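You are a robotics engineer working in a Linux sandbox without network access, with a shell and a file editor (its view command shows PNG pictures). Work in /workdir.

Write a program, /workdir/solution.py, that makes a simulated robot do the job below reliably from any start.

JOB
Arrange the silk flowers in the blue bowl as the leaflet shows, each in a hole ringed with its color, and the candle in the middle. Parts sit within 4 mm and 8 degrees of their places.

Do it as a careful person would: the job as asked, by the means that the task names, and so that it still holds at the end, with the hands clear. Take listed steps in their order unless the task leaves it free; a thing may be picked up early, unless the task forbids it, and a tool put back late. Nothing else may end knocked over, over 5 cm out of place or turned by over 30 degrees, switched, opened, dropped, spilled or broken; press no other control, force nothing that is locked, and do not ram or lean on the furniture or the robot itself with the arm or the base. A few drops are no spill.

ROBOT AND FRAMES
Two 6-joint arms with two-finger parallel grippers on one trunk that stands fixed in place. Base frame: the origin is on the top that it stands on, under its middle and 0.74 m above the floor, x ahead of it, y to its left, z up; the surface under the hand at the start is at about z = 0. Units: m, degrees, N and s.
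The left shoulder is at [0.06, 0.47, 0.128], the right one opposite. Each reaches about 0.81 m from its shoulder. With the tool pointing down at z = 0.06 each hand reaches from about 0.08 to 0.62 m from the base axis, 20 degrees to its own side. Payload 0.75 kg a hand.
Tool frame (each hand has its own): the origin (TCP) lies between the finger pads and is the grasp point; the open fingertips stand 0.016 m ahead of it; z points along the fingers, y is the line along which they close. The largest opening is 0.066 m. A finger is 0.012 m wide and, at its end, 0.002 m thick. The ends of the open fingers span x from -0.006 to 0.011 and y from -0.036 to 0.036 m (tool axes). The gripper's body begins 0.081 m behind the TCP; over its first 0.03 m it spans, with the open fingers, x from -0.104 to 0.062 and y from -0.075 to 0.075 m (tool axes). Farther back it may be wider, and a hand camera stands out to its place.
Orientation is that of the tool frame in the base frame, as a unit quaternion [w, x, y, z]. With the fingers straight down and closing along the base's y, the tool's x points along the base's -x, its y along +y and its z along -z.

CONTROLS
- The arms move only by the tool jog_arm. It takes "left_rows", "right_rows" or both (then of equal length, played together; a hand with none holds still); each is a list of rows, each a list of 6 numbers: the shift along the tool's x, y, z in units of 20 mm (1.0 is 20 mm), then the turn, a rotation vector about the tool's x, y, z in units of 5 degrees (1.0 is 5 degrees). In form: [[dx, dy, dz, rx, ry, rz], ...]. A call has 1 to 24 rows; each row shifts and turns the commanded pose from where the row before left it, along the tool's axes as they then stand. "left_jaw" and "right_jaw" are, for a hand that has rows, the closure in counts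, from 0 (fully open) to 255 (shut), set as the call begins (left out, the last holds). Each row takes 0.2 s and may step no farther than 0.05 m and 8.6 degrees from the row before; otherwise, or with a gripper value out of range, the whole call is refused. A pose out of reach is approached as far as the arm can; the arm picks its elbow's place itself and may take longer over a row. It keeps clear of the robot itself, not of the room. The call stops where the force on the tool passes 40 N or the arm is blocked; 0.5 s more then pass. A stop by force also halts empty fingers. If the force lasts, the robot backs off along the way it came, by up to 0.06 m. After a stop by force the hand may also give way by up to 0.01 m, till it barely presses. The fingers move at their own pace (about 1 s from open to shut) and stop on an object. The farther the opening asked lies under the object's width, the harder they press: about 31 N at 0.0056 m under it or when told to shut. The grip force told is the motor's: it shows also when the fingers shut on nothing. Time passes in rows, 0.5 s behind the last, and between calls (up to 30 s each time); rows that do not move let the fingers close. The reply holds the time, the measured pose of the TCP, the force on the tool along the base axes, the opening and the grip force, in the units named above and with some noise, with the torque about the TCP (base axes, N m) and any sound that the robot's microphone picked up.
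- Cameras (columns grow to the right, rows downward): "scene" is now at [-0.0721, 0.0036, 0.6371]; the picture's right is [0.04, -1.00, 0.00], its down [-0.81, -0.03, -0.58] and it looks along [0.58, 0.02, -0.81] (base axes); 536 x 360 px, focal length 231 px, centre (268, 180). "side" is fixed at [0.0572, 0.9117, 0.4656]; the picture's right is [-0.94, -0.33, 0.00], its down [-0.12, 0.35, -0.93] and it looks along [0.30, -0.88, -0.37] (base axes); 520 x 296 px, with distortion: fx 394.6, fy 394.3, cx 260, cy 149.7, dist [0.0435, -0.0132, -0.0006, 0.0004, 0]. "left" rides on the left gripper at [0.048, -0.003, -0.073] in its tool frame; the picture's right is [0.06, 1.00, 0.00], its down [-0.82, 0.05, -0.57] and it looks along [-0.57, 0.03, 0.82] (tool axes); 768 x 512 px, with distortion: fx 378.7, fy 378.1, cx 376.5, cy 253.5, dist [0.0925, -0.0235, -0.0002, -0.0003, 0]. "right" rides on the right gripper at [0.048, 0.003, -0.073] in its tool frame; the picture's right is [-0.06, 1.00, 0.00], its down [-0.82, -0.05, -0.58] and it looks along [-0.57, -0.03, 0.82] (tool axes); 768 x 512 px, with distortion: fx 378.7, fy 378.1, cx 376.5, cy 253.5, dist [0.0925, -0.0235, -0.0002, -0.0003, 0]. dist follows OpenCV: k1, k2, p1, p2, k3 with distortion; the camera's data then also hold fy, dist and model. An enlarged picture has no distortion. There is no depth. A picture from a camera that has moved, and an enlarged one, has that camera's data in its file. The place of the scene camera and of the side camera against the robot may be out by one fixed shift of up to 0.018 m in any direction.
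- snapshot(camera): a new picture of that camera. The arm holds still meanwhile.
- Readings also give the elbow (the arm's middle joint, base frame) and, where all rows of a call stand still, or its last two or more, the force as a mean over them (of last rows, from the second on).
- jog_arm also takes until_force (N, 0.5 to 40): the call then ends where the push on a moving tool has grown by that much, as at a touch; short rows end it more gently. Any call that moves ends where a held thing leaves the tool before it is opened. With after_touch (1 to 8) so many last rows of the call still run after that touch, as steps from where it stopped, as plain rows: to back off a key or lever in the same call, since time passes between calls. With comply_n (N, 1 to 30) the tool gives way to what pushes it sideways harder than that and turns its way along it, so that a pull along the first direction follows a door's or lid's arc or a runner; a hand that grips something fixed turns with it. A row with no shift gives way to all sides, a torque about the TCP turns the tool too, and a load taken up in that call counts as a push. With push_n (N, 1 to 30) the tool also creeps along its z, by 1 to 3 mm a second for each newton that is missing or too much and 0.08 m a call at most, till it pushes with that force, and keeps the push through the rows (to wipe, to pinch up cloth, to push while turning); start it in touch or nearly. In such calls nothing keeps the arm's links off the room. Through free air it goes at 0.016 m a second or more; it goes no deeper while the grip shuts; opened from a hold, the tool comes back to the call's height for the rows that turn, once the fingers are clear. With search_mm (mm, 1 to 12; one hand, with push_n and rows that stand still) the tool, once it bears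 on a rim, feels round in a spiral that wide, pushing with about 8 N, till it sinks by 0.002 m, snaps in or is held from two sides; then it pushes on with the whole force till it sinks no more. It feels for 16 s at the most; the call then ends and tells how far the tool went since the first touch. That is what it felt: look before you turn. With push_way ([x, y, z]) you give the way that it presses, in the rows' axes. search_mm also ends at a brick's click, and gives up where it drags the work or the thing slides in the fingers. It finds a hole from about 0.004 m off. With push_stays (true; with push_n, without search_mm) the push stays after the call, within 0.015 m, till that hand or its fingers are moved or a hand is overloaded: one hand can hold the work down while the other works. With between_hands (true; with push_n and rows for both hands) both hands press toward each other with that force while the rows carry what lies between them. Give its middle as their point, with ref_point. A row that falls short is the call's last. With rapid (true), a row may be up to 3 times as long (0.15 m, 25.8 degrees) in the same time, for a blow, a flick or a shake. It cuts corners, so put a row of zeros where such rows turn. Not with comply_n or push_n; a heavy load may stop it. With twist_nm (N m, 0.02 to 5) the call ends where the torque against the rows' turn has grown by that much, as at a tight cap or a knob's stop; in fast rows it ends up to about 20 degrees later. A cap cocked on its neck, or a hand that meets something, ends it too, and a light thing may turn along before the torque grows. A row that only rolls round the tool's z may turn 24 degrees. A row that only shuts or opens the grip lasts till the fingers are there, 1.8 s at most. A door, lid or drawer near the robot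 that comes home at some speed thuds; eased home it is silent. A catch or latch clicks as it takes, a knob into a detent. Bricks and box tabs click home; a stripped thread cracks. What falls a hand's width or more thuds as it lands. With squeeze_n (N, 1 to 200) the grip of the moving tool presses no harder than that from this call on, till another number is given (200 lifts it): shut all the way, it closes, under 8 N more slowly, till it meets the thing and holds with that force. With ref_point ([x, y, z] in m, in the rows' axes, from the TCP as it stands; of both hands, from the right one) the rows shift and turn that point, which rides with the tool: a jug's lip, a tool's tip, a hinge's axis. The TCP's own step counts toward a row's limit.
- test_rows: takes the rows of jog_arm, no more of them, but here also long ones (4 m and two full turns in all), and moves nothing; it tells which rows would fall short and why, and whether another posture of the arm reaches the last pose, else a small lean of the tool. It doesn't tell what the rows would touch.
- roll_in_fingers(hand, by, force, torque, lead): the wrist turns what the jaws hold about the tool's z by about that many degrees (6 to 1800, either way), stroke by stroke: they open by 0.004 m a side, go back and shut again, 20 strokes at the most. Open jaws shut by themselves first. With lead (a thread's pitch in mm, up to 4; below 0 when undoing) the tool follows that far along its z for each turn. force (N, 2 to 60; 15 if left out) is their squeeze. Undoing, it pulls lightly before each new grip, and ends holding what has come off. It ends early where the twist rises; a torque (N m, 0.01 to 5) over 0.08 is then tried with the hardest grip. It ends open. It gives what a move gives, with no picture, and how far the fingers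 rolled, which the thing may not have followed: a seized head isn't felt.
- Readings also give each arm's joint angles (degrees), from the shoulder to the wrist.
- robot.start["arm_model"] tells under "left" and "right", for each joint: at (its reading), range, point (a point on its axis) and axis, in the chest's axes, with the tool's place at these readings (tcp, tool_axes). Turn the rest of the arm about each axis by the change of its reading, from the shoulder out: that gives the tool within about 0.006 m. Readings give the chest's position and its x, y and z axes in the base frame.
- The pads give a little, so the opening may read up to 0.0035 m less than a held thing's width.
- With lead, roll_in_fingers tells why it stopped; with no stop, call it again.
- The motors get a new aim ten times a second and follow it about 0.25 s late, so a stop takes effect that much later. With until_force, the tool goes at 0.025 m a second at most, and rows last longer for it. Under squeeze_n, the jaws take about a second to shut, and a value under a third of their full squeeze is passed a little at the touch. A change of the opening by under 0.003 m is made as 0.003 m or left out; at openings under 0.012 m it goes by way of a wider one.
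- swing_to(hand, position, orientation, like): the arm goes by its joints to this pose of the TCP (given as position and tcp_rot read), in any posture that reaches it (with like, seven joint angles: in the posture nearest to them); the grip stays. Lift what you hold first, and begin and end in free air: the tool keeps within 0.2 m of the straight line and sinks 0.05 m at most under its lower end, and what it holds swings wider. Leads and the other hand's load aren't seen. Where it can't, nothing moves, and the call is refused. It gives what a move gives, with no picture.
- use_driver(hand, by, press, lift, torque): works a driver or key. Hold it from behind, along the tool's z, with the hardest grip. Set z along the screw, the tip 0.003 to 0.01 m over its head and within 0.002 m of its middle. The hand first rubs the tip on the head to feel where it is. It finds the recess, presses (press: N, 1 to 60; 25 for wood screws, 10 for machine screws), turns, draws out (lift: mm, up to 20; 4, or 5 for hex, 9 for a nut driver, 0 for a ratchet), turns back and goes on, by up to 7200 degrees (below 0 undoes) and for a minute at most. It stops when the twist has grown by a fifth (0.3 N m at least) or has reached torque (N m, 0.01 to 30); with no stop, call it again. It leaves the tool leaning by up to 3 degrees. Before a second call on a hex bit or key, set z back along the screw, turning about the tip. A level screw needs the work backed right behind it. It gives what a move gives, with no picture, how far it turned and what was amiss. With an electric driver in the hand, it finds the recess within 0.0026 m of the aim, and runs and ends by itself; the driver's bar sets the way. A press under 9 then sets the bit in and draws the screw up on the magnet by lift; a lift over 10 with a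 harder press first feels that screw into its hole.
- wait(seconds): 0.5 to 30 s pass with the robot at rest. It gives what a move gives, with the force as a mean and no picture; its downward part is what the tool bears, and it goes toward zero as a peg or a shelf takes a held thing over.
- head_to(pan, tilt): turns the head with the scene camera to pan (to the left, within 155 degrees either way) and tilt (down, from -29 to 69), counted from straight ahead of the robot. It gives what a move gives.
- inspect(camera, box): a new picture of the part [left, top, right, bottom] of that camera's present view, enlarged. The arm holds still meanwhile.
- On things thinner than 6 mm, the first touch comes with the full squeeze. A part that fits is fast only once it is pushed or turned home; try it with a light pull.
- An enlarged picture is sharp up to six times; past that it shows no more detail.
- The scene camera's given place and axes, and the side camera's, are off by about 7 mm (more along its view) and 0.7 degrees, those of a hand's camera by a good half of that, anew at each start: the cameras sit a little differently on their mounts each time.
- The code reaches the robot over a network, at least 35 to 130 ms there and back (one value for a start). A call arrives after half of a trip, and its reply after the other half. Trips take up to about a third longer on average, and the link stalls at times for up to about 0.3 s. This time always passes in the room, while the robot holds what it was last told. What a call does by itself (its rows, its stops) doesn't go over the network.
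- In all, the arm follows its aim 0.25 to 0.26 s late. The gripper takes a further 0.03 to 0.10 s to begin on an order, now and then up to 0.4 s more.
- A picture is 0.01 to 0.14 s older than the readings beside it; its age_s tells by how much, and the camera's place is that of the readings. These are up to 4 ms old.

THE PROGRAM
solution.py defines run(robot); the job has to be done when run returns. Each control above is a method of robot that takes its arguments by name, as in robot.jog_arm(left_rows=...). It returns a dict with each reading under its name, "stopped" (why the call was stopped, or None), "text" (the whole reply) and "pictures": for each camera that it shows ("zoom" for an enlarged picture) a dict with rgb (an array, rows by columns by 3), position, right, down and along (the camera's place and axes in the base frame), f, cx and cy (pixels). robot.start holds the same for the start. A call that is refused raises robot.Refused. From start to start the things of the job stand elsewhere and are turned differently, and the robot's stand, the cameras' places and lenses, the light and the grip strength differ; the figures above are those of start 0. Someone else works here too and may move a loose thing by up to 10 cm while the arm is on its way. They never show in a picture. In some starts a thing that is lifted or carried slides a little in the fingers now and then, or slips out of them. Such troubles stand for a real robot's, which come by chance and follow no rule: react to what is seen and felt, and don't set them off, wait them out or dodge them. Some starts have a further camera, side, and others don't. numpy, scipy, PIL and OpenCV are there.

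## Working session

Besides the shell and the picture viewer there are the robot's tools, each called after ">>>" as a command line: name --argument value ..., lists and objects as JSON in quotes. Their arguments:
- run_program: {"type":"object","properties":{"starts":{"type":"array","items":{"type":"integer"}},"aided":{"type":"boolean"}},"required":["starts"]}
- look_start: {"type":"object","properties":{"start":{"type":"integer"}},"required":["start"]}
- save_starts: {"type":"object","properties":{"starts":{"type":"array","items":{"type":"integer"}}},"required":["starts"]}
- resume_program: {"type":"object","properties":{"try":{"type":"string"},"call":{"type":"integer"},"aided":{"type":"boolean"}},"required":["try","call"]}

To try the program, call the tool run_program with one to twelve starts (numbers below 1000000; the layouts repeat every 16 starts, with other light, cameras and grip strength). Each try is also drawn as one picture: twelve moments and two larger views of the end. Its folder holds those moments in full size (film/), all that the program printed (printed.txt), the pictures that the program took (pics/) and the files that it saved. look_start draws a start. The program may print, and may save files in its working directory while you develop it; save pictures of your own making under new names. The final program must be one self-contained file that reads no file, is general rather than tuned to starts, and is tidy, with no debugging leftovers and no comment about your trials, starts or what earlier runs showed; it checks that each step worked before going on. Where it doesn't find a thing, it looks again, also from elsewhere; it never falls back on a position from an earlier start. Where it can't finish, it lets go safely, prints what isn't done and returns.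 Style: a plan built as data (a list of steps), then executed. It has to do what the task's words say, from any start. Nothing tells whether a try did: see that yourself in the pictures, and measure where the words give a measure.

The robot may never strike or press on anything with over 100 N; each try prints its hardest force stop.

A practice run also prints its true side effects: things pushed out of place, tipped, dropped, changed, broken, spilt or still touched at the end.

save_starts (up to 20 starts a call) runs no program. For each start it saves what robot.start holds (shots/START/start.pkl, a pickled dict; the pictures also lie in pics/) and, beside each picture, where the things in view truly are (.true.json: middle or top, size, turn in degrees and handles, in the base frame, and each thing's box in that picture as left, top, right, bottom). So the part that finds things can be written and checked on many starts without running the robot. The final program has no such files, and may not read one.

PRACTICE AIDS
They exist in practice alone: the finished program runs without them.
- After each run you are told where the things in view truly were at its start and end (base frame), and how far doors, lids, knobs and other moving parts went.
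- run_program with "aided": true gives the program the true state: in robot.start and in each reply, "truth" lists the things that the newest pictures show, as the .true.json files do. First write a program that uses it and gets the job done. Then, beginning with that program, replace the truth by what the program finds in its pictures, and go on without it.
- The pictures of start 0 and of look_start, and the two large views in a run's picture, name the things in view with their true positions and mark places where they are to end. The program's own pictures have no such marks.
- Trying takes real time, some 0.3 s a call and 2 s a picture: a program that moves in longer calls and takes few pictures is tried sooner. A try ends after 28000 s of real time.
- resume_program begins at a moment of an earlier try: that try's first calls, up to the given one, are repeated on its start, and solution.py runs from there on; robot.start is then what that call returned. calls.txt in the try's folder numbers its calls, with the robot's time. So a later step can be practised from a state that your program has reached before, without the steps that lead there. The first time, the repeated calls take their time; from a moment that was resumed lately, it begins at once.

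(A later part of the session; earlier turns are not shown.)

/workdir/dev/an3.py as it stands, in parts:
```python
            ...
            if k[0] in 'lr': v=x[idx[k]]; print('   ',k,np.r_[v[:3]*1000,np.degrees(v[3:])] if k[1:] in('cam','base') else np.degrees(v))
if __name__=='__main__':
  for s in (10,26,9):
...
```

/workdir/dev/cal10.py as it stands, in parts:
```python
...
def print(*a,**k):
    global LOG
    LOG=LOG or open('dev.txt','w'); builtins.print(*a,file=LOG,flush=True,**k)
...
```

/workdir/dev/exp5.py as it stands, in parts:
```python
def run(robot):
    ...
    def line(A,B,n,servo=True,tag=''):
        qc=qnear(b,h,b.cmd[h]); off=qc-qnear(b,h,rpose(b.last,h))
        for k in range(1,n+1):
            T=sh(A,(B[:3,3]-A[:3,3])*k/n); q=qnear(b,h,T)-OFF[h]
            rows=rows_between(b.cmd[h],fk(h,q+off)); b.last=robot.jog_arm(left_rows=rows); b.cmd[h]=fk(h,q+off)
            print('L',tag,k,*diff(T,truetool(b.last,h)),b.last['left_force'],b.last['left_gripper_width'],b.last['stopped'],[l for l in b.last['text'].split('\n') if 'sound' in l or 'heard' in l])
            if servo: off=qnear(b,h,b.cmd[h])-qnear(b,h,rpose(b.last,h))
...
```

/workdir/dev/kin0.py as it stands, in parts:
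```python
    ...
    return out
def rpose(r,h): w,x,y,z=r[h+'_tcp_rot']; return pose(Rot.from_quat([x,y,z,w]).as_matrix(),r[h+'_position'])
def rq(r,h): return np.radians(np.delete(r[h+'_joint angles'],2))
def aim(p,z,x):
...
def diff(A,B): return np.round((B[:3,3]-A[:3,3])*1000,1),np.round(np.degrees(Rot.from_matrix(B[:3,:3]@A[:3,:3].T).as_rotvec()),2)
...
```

```bash
cd /workdir/dev && cat > s1_base.py <<'E'
"""Builds the silk flower centerpiece: frog into the bowl, nine flowers into the frog, then the candle.

The arms and cameras are first calibrated on the frog's coloured rings.  Every flower is then found
in the pictures, taken by its head, measured in the hand and pushed into its hole along the hole's axis.
"""
from dataclasses import dataclass, field, replace

import cv2
import numpy as np
from scipy.optimize import least_squares
from scipy.sparse.csgraph import dijkstra
from scipy.spatial.transform import Rotation

cv2.setNumThreads(1)
UP = np.array([0.0, 0.0, 1.0])


class Setback(Exception):
    """A step went wrong in a way that a new look and a new try may mend."""


# ---------------------------------------------------------------- the parts

@dataclass(frozen=True)
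class Kind:
    """A stick-shaped part. Lengths run along its axis from the end that goes into the frog."""
    name: str
    length: float
    stem_radius: float
    bare: float          # the stem has no leaves up to here
    head: float          # middle of the head, where the part is held
    head_radius: float
    head_half: float     # half of the head's length
    grip_width: float    # opening that is read when the head is held
    lying_slope: float   # rise of the axis, in degrees, when the part lies on the table
    stem_colour: str
    head_colour: str


MUM = Kind("white chrysanthemum", 0.119, 0.00325, 0.045, 0.102, 0.022, 0.015, 0.036, 12, "green", "white")
ROSE = Kind("red rose", 0.120, 0.00325, 0.045, 0.103, 0.020, 0.016, 0.032, 11, "green", "red")
TULIP = Kind("yellow tulip", 0.179, 0.00325, 0.092, 0.158, 0.016, 0.021, 0.023, 5, "green", "yellow")
CANDLE = Kind("candle", 0.190, 0.0095, 0.140, 0.165, 0.008, 0.020, 0.013, 0, "ivory", "ivory")
FLOWERS = (MUM, ROSE, TULIP)

FROG_RADIUS, FROG_HEIGHT, CUP_RADIUS, CUP_HEIGHT = 0.0555, 0.030, 0.0145, 0.024
RING_INNER, RING_OUTER = 0.0065, 0.0092
BOWL_RADIUS, BOWL_HEIGHT, BOWL_FLOOR = 0.083, 0.071, 0.047
HOLDER_LENGTHS, HOLDER_WIDTH, HOLDER_HEIGHT = (0.204, 0.272), 0.064, 0.035
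LEAFLET_WIDTH, LEAFLET_HEIGHT, LEAFLET_LEAN = 0.42, 0.29, np.radians(24)


@dataclass(frozen=True)
class Hole:
    """A hole of the frog, in the frame of the frog's top."""
    kind: Kind
    bearing: float
    radius: float
    lean: float
    height: float = 0.0
    depth: float = 0.028

    def frame(self):
        """Frame at the mouth, with z pointing out of the hole."""
        turn = rot_z(np.radians(self.bearing))
        return pose(turn @ rot_y(np.radians(self.lean)), turn @ [self.radius, 0, self.height])


RINGED_HOLES = [Hole(kind, first + 120 * k, radius, lean)
                for kind, first, radius, lean in ((MUM, 0, 0.0445, 24), (ROSE, 60, 0.0445, 24), (TULIP, 30, 0.025, 12))
                for k in range(3)]
HOLES = RINGED_HOLES + [Hole(CANDLE, 0, 0, 0, CUP_HEIGHT, 0.026)]


# ---------------------------------------------------------------- geometry (all of it works on stacks, too)

def rot_about(angle, i, j):
    angle = np.asarray(angle, float)
    out = np.zeros(angle.shape + (3, 3))
    out[..., 3 - i - j, 3 - i - j] = 1
    out[..., i, i] = out[..., j, j] = np.cos(angle)
    out[..., j, i] = np.sin(angle)
    out[..., i, j] = -out[..., j, i]
    return out


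def rot_x(angle):
    return rot_about(angle, 1, 2)


def rot_y(angle):
    return rot_about(angle, 2, 0)


def rot_z(angle):
    return rot_about(angle, 0, 1)


def pose(rotation=np.eye(3), position=(0.0, 0.0, 0.0)):
    rotation, position = np.asarray(rotation, float), np.asarray(position, float)
    out = np.zeros(np.broadcast_shapes(rotation.shape[:-2], position.shape[:-1]) + (4, 4))
    out[..., :3, :3], out[..., :3, 3], out[..., 3, 3] = rotation, position, 1
    return out


def shift(x=0.0, y=0.0, z=0.0):
    return pose(position=np.stack(np.broadcast_arrays(x, y, z), -1))


def nudge(six):
    """Pose made of a shift and a rotation vector."""
    return pose(cv2.Rodrigues(np.array(six[3:], float))[0], six[:3])


def inverse(frame):
    back = np.swapaxes(frame[..., :3, :3], -1, -2)
    return pose(back, -(back @ frame[..., :3, 3:])[..., 0])


def apply(frame, points):
    return np.asarray(points, float) @ np.swapaxes(frame[..., :3, :3], -1, -2) + frame[..., None, :3, 3]


def norm(vectors):
    return np.sqrt(np.sum(np.square(vectors), -1))


def unit(vectors):
    return np.asarray(vectors, float) / (norm(vectors)[..., None] + 1e-12)


def angle_between(a, b):
    return np.degrees(np.arccos(np.clip(np.sum(unit(a) * unit(b), -1), -1, 1)))


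def direction(bearing, rise=0.0):
    bearing, rise = np.broadcast_arrays(bearing, rise)
    return np.stack([np.cos(rise) * np.cos(bearing), np.cos(rise) * np.sin(bearing), np.sin(rise)], -1)


def frame_along(position, z, x_hint=(0.01, 0.003, 1.0)):
    """Frame with the given z axis whose x axis is as near as can be to the hint."""
    z = unit(z)
    x = unit(x_hint - z * np.sum(z * x_hint, -1)[..., None])
    return pose(np.stack([x, np.cross(z, x), np.broadcast_to(z, x.shape)], -1), position)


def grid(*axes):
    """All combinations of the values on the axes, as one flat array for each axis."""
    return [a.ravel() for a in np.meshgrid(*axes, indexing="ij")]


# ---------------------------------------------------------------- solids and the model of the table

class Cylinder:
    def __init__(self, a, b, radius):
        a, b = np.asarray(a, float), np.asarray(b, float)
        self.middle, self.axis, self.half, self.radius = (a + b) / 2, unit(b - a), norm(b - a) / 2, radius
        self.reach = np.hypot(self.half, radius)

    def distance(self, points):
        offset = points - self.middle
        along = offset @ self.axis
        out = np.sqrt(np.maximum(np.einsum("ij,ij->i", offset, offset) - along * along, 0)) - self.radius
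        over = np.abs(along) - self.half
        return np.minimum(np.maximum(out, over), 0) + np.hypot(np.maximum(out, 0), np.maximum(over, 0))

    def corners(self):
        turn, along = grid(np.arange(16) * np.pi / 8, (-self.half, self.half))
        return apply(frame_along(self.middle, self.axis), direction(turn) * self.radius + along[:, None] * UP)


class Box:
    def __init__(self, frame, size):
        self.frame, self.half = frame, np.asarray(size) / 2
        self.middle, self.reach = frame[:3, 3], norm(self.half)

    def distance(self, points):
        out = np.abs((points - self.middle) @ self.frame[:3, :3]) - self.half
        return np.minimum(out.max(-1), 0) + norm(np.maximum(out, 0))

    def corners(self):
        return apply(self.frame, np.stack(grid(*[(-1, 1)] * 3), -1) * self.half)


def upright(position, low, high, radius):
    return Cylinder([position[0], position[1], low], [position[0], position[1], high], radius)


def gaps(points, solids, limit=0.1):
    """Distance of each point from the nearest solid, up to the limit."""
    flat = points.reshape(-1, 3)
    out, square = np.full(len(flat), limit), np.einsum("ij,ij->i", flat, flat)
    for solid in solids:
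        near = np.flatnonzero(square - 2 * flat @ solid.middle < (solid.reach + limit) ** 2 - solid.middle @ solid.middle)
        if len(near):
            out[near] = np.minimum(out[near], solid.distance(flat[near]))
    return out.reshape(points.shape[:-1])


@dataclass(eq=False)
class Stick:
    """A flower or the candle: its lower end and the direction from there to its head."""
    kind: Kind
    tip: np.ndarray
    axis: np.ndarray
    score: float = 0.0
    failures: int = 0

    def at(self, along):
        return self.tip + np.multiply.outer(along, self.axis)

    @property
    def head(self):
        return self.at(self.kind.head)

    def frame(self):
        return frame_along(self.tip, self.axis)

    def moved(self, frame):
        return replace(self, tip=apply(frame, [self.tip])[0], axis=frame[:3, :3] @ self.axis)

    def solids(self):
        kind = self.kind
        neck = self.at(kind.head - kind.head_half)
        return [Cylinder(self.tip, neck, kind.stem_radius), Cylinder(neck, self.at(kind.length), kind.head_radius)]

    def balls(self):
        """Rows of x, y, z and radius."""
        kind = self.kind
        along = np.linspace(kind.stem_radius, kind.head - kind.head_half, 9)
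        return np.vstack([np.c_[self.at(along), np.full(9, kind.stem_radius)], np.r_[self.head, kind.head_radius]])


def frog_solids(frog):
    top, axis = frog[:3, 3], frog[:3, 2]
    return [Cylinder(top - axis * FROG_HEIGHT, top, FROG_RADIUS), Cylinder(top, top + axis * CUP_HEIGHT, CUP_RADIUS)]


def seated(hole, frog):
    """The part of that hole as it stands when it is home."""
    mouth = frog @ hole.frame()
    return Stick(hole.kind, mouth[:3, 3] - mouth[:3, 2] * hole.depth, mouth[:3, 2])


@dataclass
class Table:
    """What is known of the things on the table."""
    bowl: np.ndarray = None      # x and y of its middle
    frog: np.ndarray = None      # frame of its top
    leaflet: np.ndarray = None   # frame at the middle of its lower edge, x pointing behind it
    holders: list = field(default_factory=list)
    loose: list = field(default_factory=list)
    filled: list = field(default_factory=list)

    def bowl_solids(self):
        if self.bowl is None:
            return []
        return [upright(self.bowl, 0.045, BOWL_HEIGHT, BOWL_RADIUS), upright(self.bowl, 0, 0.045, 0.062)]

    def leaflet_solids(self):
        if self.leaflet is None:
            return []
        panel = self.leaflet @ pose(rot_y(LEAFLET_LEAN)) @ shift(0.02, 0, LEAFLET_HEIGHT / 2)
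        return [Box(panel, (0.04, LEAFLET_WIDTH, LEAFLET_HEIGHT)),
                Box(self.leaflet @ shift(0.14, 0, 0.07), (0.14, LEAFLET_WIDTH, 0.14))]

    def placed(self):
        return [seated(hole, self.frog) for hole in self.filled]

    def solids(self, without=None, bowl=True, frog=True):
        out = self.holders + self.leaflet_solids() + (self.bowl_solids() if bowl else [])
        if frog and self.frog is not None:
            out += frog_solids(self.frog)
        return out + [s for stick in self.loose + self.placed() if stick is not without for s in stick.solids()]


# ---------------------------------------------------------------- the arms

UPPER_ARM, UPPER_BEND, FOREARM, HAND = np.hypot(0.3, 0.06), np.arctan2(0.06, 0.3), 0.3, 0.1997
JOINT_LOW = np.radians([-60, -60, 28, -168, 14, -168])     # inside the real ranges and off the singular postures
JOINT_HIGH = np.radians([150, 66, 170, 168, 120, 168])
JOINT_COST = np.array([1.0, 1.0, 0.8, 0.4, 0.4, 0.3])
PARKED = np.radians([0, -35, 85, 0, 100, 0])
FULL_OPENING = 0.066
PAD = np.array([0.002, 0.0, 0.003])    # where a held thing's axis should pass, in the tool frame

# Balls that cover a finger (x, y beyond the pad, z, radius) and the rest of the hand (x, y, z, radius).
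FINGER_BALLS = np.array([(x, y, z, r) for xs, y, z, r in (
    ((0.000, 0.006), 0.001, 0.014, 0.002), ((-0.002, 0.006), 0.003, 0.007, 0.003),
    ((-0.004, 0.007), 0.0045, 0.0, 0.004), ((-0.007, 0.007), 0.0075, -0.01, 0.006),
    ((-0.009, 0.009), 0.011, -0.022, 0.008), ((-0.012, 0.010), 0.015, -0.036, 0.011),
    ((-0.017, 0.017), 0.016, -0.051, 0.013), ((-0.009, 0.009), 0.016, -0.068, 0.013)) for x in xs])
BRACKET_BALLS = np.array([(-0.088, -0.008, -0.116, 0.023), (-0.088, 0.008, -0.116, 0.023), (-0.055, 0, -0.125, 0.024)])
BODY_BALLS = np.array([(x, y, -0.089, 0.018) for x in (-0.014, 0.01) for y in np.linspace(-0.065, 0.065, 6)]
                      + [(0.05, 0, -0.081, 0.015), (-0.01, 0, -0.12, 0.034), (-0.01, 0, -0.16, 0.038)])
ROBOT_SOLIDS = [Cylinder([0.02, 0, 0], [-0.1, 0, 0.6], 0.035), upright((0.02, 0), 0, 0.02, 0.05)] + [
    solid for y in (-0.47, 0.47) for solid in (upright((0.06, y), 0, 0.02, 0.11), upright((0.06, y), 0, 0.15, 0.075),
                                               Box(shift(-0.07, y, 0.04), (0.14, 0.12, 0.08)))]
ROOM_LOW, ROOM_HIGH = np.array([-0.2, -0.76, 0.0]), np.array([0.8, 0.78, 1.5])


def hand_balls(opening, load=None):
    finger = FINGER_BALLS + [0, opening / 2, 0, 0]
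    return np.vstack([BRACKET_BALLS, BODY_BALLS, finger, finger * [1, -1, 1, 1]] + ([] if load is None else [load]))


class Kinematics:
    def __init__(self, name):
        self.name = name
        self.sign = -1.0 if name == "left" else 1.0
        self.shoulder = np.array([0.06, -0.47 * self.sign, 0.128])

    def chain(self, q):
        """Tool pose, elbow and wrist."""
        waist = rot_z(self.sign * q[..., 0])
        elbow = self.shoulder + (waist @ rot_y(q[..., 1] + UPPER_BEND))[..., 2] * UPPER_ARM
        forearm = waist @ rot_y(q[..., 1] + q[..., 2])
        wrist = elbow + forearm[..., 2] * FOREARM
        tool = forearm @ rot_z(self.sign * q[..., 3]) @ rot_y(q[..., 4]) @ rot_z(self.sign * q[..., 5])
        return pose(tool, wrist + tool[..., 2] * HAND), elbow, wrist

    def forward(self, q):
        return self.chain(q)[0]

    def backward(self, tool):
        """Joint angles with the elbow up and the wrist bent down. Out of reach, the elbow comes out straight."""
        wrist = tool[..., :3, 3] - tool[..., :3, 2] * HAND - self.shoulder
        waist = np.arctan2(wrist[..., 1], wrist[..., 0])
        bend = np.arccos(np.clip((norm(wrist) ** 2 - UPPER_ARM ** 2 - FOREARM ** 2) / (2 * UPPER_ARM * FOREARM), -1, 1))
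        upper = (np.arctan2(norm(wrist[..., :2]), wrist[..., 2])
                 - np.arctan2(FOREARM * np.sin(bend), UPPER_ARM + FOREARM * np.cos(bend)))
        rest = np.swapaxes(rot_z(waist) @ rot_y(upper + bend), -1, -2) @ tool[..., :3, :3]
        return np.stack([self.sign * waist, upper - UPPER_BEND, bend + UPPER_BEND,
                         self.sign * np.arctan2(rest[..., 1, 2], rest[..., 0, 2]),
                         np.arccos(np.clip(rest[..., 2, 2], -1, 1)),
                         self.sign * np.arctan2(rest[..., 2, 1], -rest[..., 2, 0])], -1)

    def balls(self, q, hand):
        """Middles and radii of the balls that cover the hand and the arm."""
        tool, elbow, wrist = self.chain(q)
        links = [elbow + (wrist - elbow) * t for t in np.linspace(0, 1, 7)] + [(elbow * 3 + self.shoulder) / 4]
        return (np.concatenate([apply(tool, hand[:, :3]), np.stack(links, -2)], -2),
                np.r_[hand[:, 3], 0.055, np.full(6, 0.038), 0.05])

    def solids(self, q):
        tool, elbow, wrist = self.chain(q)
        return [Cylinder(self.shoulder, elbow, 0.06), Cylinder(elbow, wrist, 0.05),
                Box(tool @ shift(-0.02, 0, -0.11), (0.18, 0.16, 0.26))]

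    def clearance(self, q, hand, solids, table=True):
        """Least gap between the arm in these postures and the solids, the room and the arm itself."""
        middles, radii = self.balls(q, hand)
        gap = np.minimum(gaps(middles, solids), (ROOM_HIGH - middles).min(-1))
        gap = np.minimum(gap, (middles - ROOM_LOW)[..., :3 if table else 2].min(-1)) - radii
        wrist, elbow = middles[..., -2:-1, :], middles[..., -8:-7, :]
        bracket = middles[..., :len(BRACKET_BALLS), :]
        forearm = segment_distance(bracket, elbow, wrist) - BRACKET_BALLS[:, 3] - 0.01
        upper_arm = segment_distance(middles[..., :len(hand), :], self.shoulder, elbow) - hand[:, 3] - 0.045
        return np.minimum(gap.min(-1), np.minimum(forearm.min(-1), upper_arm.min(-1)))


def segment_distance(points, a, b):
    along = np.clip(np.sum((points - a) * (b - a), -1) / np.sum((b - a) ** 2, -1), 0, 1)
    return norm(points - a - along[..., None] * (b - a))


def joint_room(q):
    """How far, in degrees, a posture is from its nearest joint limit."""
    return np.degrees(np.minimum(q - JOINT_LOW, JOINT_HIGH - q).min(-1))


def stroke_room(q):
    """The same for strokes (postures along the last but one axis); none if a joint would wrap round on the way."""
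    return np.where(np.abs(np.diff(q, axis=-2)).max((-1, -2)) < 0.8, joint_room(q).min(-1), -1.0)


def effort(a, b):
    return norm((a - b) * JOINT_COST)


def find_path(arm, start, goal, hand, solids, margin, rng):
    """Postures from start to goal between which straight joint moves keep the margin, or None."""
    ends = np.array([start, goal])
    room = np.minimum(arm.clearance(ends, hand, solids) - 0.002, margin)

    def free(a, b):
        q = np.linspace(a, b, int(effort(a, b) / 0.025) + 2)
        needed = np.minimum(margin, np.minimum(room[0] + 0.04 * effort(q, start), room[1] + 0.04 * effort(q, goal)))
        return np.all(arm.clearance(q, hand, solids) >= needed)

    if free(start, goal):
        return [goal]
    tools = arm.forward(ends)
    ways_out = np.vstack([arm.backward(step) for d in (0.05, 0.1, 0.17) for step in (shift(z=d) @ tools, tools @ shift(z=-d))])
    for count in (25, 60):
        between = start + (goal - start) * rng.uniform(0, 1, (count, 1))
        between += rng.normal([0, -0.3, -0.1, 0, 0, 0], [0.2, 0.25, 0.3, 0.3, 0.3, 0.3], (count, 6))
        nodes = np.vstack([ways_out, ends - [0, 0.4, 0, 0, 0, 0], between, PARKED])
        nodes = np.clip(nodes, JOINT_LOW, JOINT_HIGH)
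        nodes = np.vstack([ends, nodes[arm.clearance(nodes, hand, solids) > margin]])
        cost = effort(nodes[:, None], nodes) + 0.15
        checked = set()
        for _ in range(8 * count):
            before = dijkstra(cost, indices=1, return_predecessors=True)[1]
            if before[0] < 0:
                break
            path = [0]
            while path[-1] != 1:
                path.append(before[path[-1]])
            for edge in zip(path, path[1:]):
                if edge not in checked and not free(*nodes[list(edge)]):
                    cost[edge] = cost[edge[::-1]] = 0
                    break
                checked.add(edge)
            else:
                return list(nodes[path[1:]])
    return None


class Arm(Kinematics):
    """Drives one arm. Postures are true ones: what the motors read plus the calibrated offsets."""

    def __init__(self, robot, name):
        super().__init__(name)
        self.robot = robot
        self.offset = np.zeros(6)    # true minus read joint angles
        self.lag = np.zeros(6)       # commanded minus read joint angles, from sag and friction
        self.load = None             # balls that cover what the hand holds
        self.take(robot.start)
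        self.command = self.read_pose

    def take(self, reply):
        w, x, y, z = reply[self.name + "_tcp_rot"]
        self.read_pose = pose(Rotation.from_quat([x, y, z, w]).as_matrix(), reply[self.name + "_position"])
        self.read_q = np.radians(np.delete(reply[self.name + "_joint angles"], 2))
        self.opening = reply[self.name + "_gripper_width"]
        self.force = np.array(reply[self.name + "_force"])

    @property
    def q(self):
        return self.backward(self.read_pose) + self.offset

    @property
    def tool(self):
        return self.forward(self.q)

    def hand(self):
        return hand_balls(self.opening, self.load)

    def row_to(self, target):
        step = inverse(self.command) @ target
        self.command = target
        return np.r_[step[:3, 3] / 0.02, Rotation.from_matrix(step[:3, :3]).as_rotvec(degrees=True) / 5].tolist()

    def send(self, rows, **options):
        """Plays the rows; tells why they were stopped, if they were."""
        for first in range(0, len(rows), 24):
            reply = self.robot.jog_arm(**{self.name + "_rows": rows[first:first + 24]}, **options)
            self.take(reply)
            if reply["stopped"]:
                self.command, self.lag = self.read_pose, np.zeros(6)
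                return reply["stopped"]
        return None

    def play(self, postures, step, **options):
        """Goes through the postures by straight joint moves, the tool going at most one step a row."""
        rows, last = [], self.backward(self.command)
        for q in postures:
            q = q - self.offset + self.lag
            tools = self.forward(np.linspace(last, q, 13))
            moves = inverse(tools[:-1]) @ tools[1:]
            turn = np.degrees(Rotation.from_matrix(moves[:, :3, :3]).magnitude().max())
            count = int(12 * max(norm(moves[:, :3, 3]).max() / step, turn / min(8.0, step * 250))) + 1
            rows += [self.row_to(tool) for tool in self.forward(np.linspace(last, q, count + 1)[1:])]
            last = q
        return self.send(rows + [[0.0] * 6], **options)

    def move(self, postures, step):
        stopped = self.play(postures, step)
        if stopped:
            raise Setback(f"the {self.name} arm was stopped on its way ({stopped})")

    def learn(self, wanted, gain=1.0):
        """Adds what the arm fell short of the wanted posture to all further commands."""
        self.lag = np.clip(self.lag + gain * (wanted - self.q), -0.09, 0.09)

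    def grip(self, opening, squeeze=200):
        jaw = int(np.clip(round(255 * (1 - opening / FULL_OPENING)), 0, 255))
        self.send([[0.0] * 6] * 3, squeeze_n=squeeze, **{self.name + "_jaw": jaw})
E
cat > feas.py <<'E'
exec(open('s1_base.py').read())
import json,time
def truth(s):
    th={}
    for c in ['scene','left','right','side']:
        for x in json.load(open(f'/workdir/shots/{s}/pics/000_{c}.true.json'))['things']: th[(x['name'],tuple(x['centre']))]=x
    return list(th.values())
def grasp(s,th,psi,flip):
    u=direction(psi); z=-(np.cos(th)[...,None]*UP+np.sin(th)[...,None]*u); x=flip[...,None]*(-np.sin(th)[...,None]*UP+np.cos(th)[...,None]*u)
    return frame_along(np.multiply.outer(s+0*th,UP),z,x)@pose(position=-PAD)
if __name__=='__main__':
  arms=[Kinematics('left'),Kinematics('right')]
  for s in (0,6,10,12,2,15):
    T=truth(s); tb=Table(); b=[t for t in T if 'bowl' in t['name']][0]; tb.bowl=np.array(b['centre'][:2])
    for t in T:
        if 'holder' in t['name']: tb.holders.append(Box(pose(rot_z(np.radians(t['yaw'])),t['centre']),t['size']))
        if 'leaflet' in t['name']: tb.leaflet=pose(rot_z(np.radians(t['yaw']+90)),[*t['centre'][:2],0])@shift(-0.0965)
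        if 'candle' in t['name']: tb.loose.append(Stick(CANDLE,np.array([*t['centre'][:2],0.007]),UP))
    print('start',s,tb.bowl)
    for yaw in (0,30,60,90):
        tb.frog=pose(rot_z(np.radians(yaw)),[*tb.bowl,0.077]); line=''
        for hole in HOLES:
            tb.filled=[h for h in HOLES if h is not hole and (FLOWERS+(CANDLE,)).index(h.kind)<=(FLOWERS+(CANDLE,)).index(hole.kind)]
            k=hole.kind; th,psi,fl=grid(np.radians([30,45,60,75]),np.radians(np.arange(0,360,15)),[1,-1.])
            G=grasp(k.head,th,psi,fl); P=tb.frog@hole.frame()@shift(z=np.array([-0.033,0.01,0.05]))[None]@G[:,None]
            for a in arms:
                q=a.backward(P); ok=stroke_room(q)>3; c=np.full(len(q),-1.)
                c[ok]=a.clearance(q[ok],hand_balls(2*k.head_radius+0.008),tb.solids()+ROBOT_SOLIDS).min(-1)
                line+=''.join(('B' if n==2 else '+' if p else '-' if n else '.') for n,p in [(int(((c>0.005)&(th==t)&(fl==1)).any())+int(((c>0.005)&(th==t)&(fl==-1)).any()),((c>0.005)&(th==t)&(fl==1)).any()) for t in np.unique(th)])+('/' if a is arms[0] else '  ')
        print('%3d'%yaw,line)
E
time python3 feas.py
```

```text
start 0 [0.421 0.144]
  0 .BBB/....  BBBB/....  BBBB/BBBB  BBBB/....  BBBB/BBBB  ..-./BBB+  BBBB/....  BBBB/...B  BBBB/.BBB  BBB./....  
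 30 BBBB/....  BBBB/..BB  BBBB/BBBB  BBBB/....  BBBB/BBBB  ..-./....  BBBB/....  BBBB/..BB  .B+B/..BB  BBB./....  
 60 BBBB/....  BBBB/BBBB  .BBB/BBBB  BBBB/....  BBBB/BBBB  .B-./....  BBBB/....  BBBB/.BBB  .B+./...B  BBB./....  
 90 BBBB/....  BBBB/BBBB  .BBB/..BB  BBBB/....  BB-./BBB+  BBB+/....  BBBB/....  BBBB/BBBB  BBBB/....  BBB./....  
start 6 [0.238 0.05 ]
  0 BBBB/.BBB  BBBB/.BBB  BBBB/BBBB  BBBB/....  BBB+/BB-.  .+-./BBBB  BBBB/.BBB  BBBB/BBBB  BBBB/BBBB  BBB./BBB.  
 30 BBBB/..BB  BBBB/BBBB  .BBB/BBBB  BBBB/....  BB../BBBB  BB-./BBBB  BBBB/....  BBBB/BBBB  BB+B/BBBB  BBB./BBB.  
 60 BBBB/..++  BBBB/BBBB  .BBB/BBBB  BBB-/.--.  BB-./BBBB  BBBB/.B.+  BBBB/....  BBBB/BBBB  BBBB/BBBB  BBB./BBB.  
 90 BBBB/..BB  BBBB/BBBB  BBBB/BBBB  BBBB/BB..  .B-./BBB+  BBBB/..-.  BBBB/.BB.  BBBB/BBBB  BBBB/+BBB  BBB./BBB.  
start 10 [0.423 0.072]
  0 .BBB/...B  BBBB/...B  BBBB/BBBB  BBBB/....  BBBB/BBBB  ..../BBBB  BBBB/....  BBBB/.BBB  .BBB/BBBB  BBB./..B.  
 30 BBBB/....  BBBB/.BBB  ..BB/BBBB  BBBB/....  BBBB/BBBB  ..../.+-.  BBBB/....  BBBB/BBBB  .B../.BBB  BBB./..+.  
 60 BBBB/....  BBBB/BBBB  ..+B/BBBB  BBBB/....  BBB+/BBBB  .B-./....  BBBB/....  BBBB/BBBB  .B../..BB  BBB./..B.  
 90 BBBB/....  BBBB/BBBB  ..BB/.BBB  BBBB/.BB+  ..-./BBBB  BBB+/....  BBBB/..+B  BBBB/BBBB  .BBB/...-  BBB./..+.  
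start 12 [ 0.244 -0.073]
  0 .BBB/BBBB  BBBB/BBBB  ..BB/BBBB  BBBB/.B-.  BB-./BBBB  ..../BBB+  BBBB/BBBB  BBBB/BBBB  ..../BBBB  .BB./BBB.  
 30 BBBB/BBBB  BBBB/BBBB  ...+/BBBB  BBBB/BB-.  +B../BBBB  ..-./BBBB  BBBB/BB+B  BBBB/BBBB  ..../BBBB  .BB./BBB.  
 60 BBBB/.BBB  BBBB/BBBB  ...+/BBBB  BBBB/BB-.  ..-./BBB-  .B../BBB+  BBBB/BBBB  .BBB/BBBB  ..+B/BBBB  .BB./BBB.  
 90 BBBB/BBBB  BBBB/BBBB  ..BB/BBBB  BBBB/BB..  ..../BBB+  BBBB/BB-.  BBBB/BBBB  .BB+/BBBB  .BBB/BBBB  .BB./BBB.  
start 2 [0.348 0.023]
  0 .BBB/.BBB  BBBB/.BBB  .BBB/BBBB  BBBB/....  BBBB/BBBB  ..../BBB+  BBBB/....  BBBB/BBBB  .B+B/BBBB  BBB./BBB.  
 30 BBBB/..+B  BBBB/BBBB  ..BB/BBBB  BBBB/....  BBBB/BBBB  ..-./BBB+  BBBB/....  BBBB/BBBB  .B../BBBB  BBB./BBB.  
 60 BBBB/...+  BBBB/BBBB  ..++/BBBB  BBBB/.B-.  .B-./BBBB  .B-./.B-.  BBBB/....  BBBB/BBBB  .B+B/BBBB  BBB./BBB.  
 90 BBBB/..+B  BBBB/BBBB  ..BB/BBBB  BBBB/BBBB  ..-./BBB+  BBBB/....  BBBB/.BBB  BBBB/BBBB  .BBB/.BBB  BBB./BBB.  
start 15 [0.238 0.202]
  0 BBBB/...B  BBB-/....  BBBB/BBBB  BBB+/....  BBBB/.B-.  BB-./BBBB  BBBB/....  BBBB/...B  BBBB/BBBB  BBB./..+.  
 30 BBBB/....  BBBB/...+  BBBB/BBBB  BBB-/....  BBBB/BBB.  BB-./.BBB  BBBB/....  BBBB/..BB  BBBB/.BBB  BBB./..+.  
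 60 BBBB/....  BBBB/.BBB  BBBB/BBBB  BBB-/....  BB-./BBBB  BBB+/....  BBBB/....  BBBB/.BBB  BBBB/..BB  BBB./..+.  
 90 BBBB/....  BBBB/BBBB  BBBB/.BBB  BBB-/....  BB-./BBBB  BBB+/....  BBBB/....  BBBB/BBBB  BBBB/...B  BBB./..+.  
real	0m4.173s
user	0m3.926s
sys	0m0.229s
```

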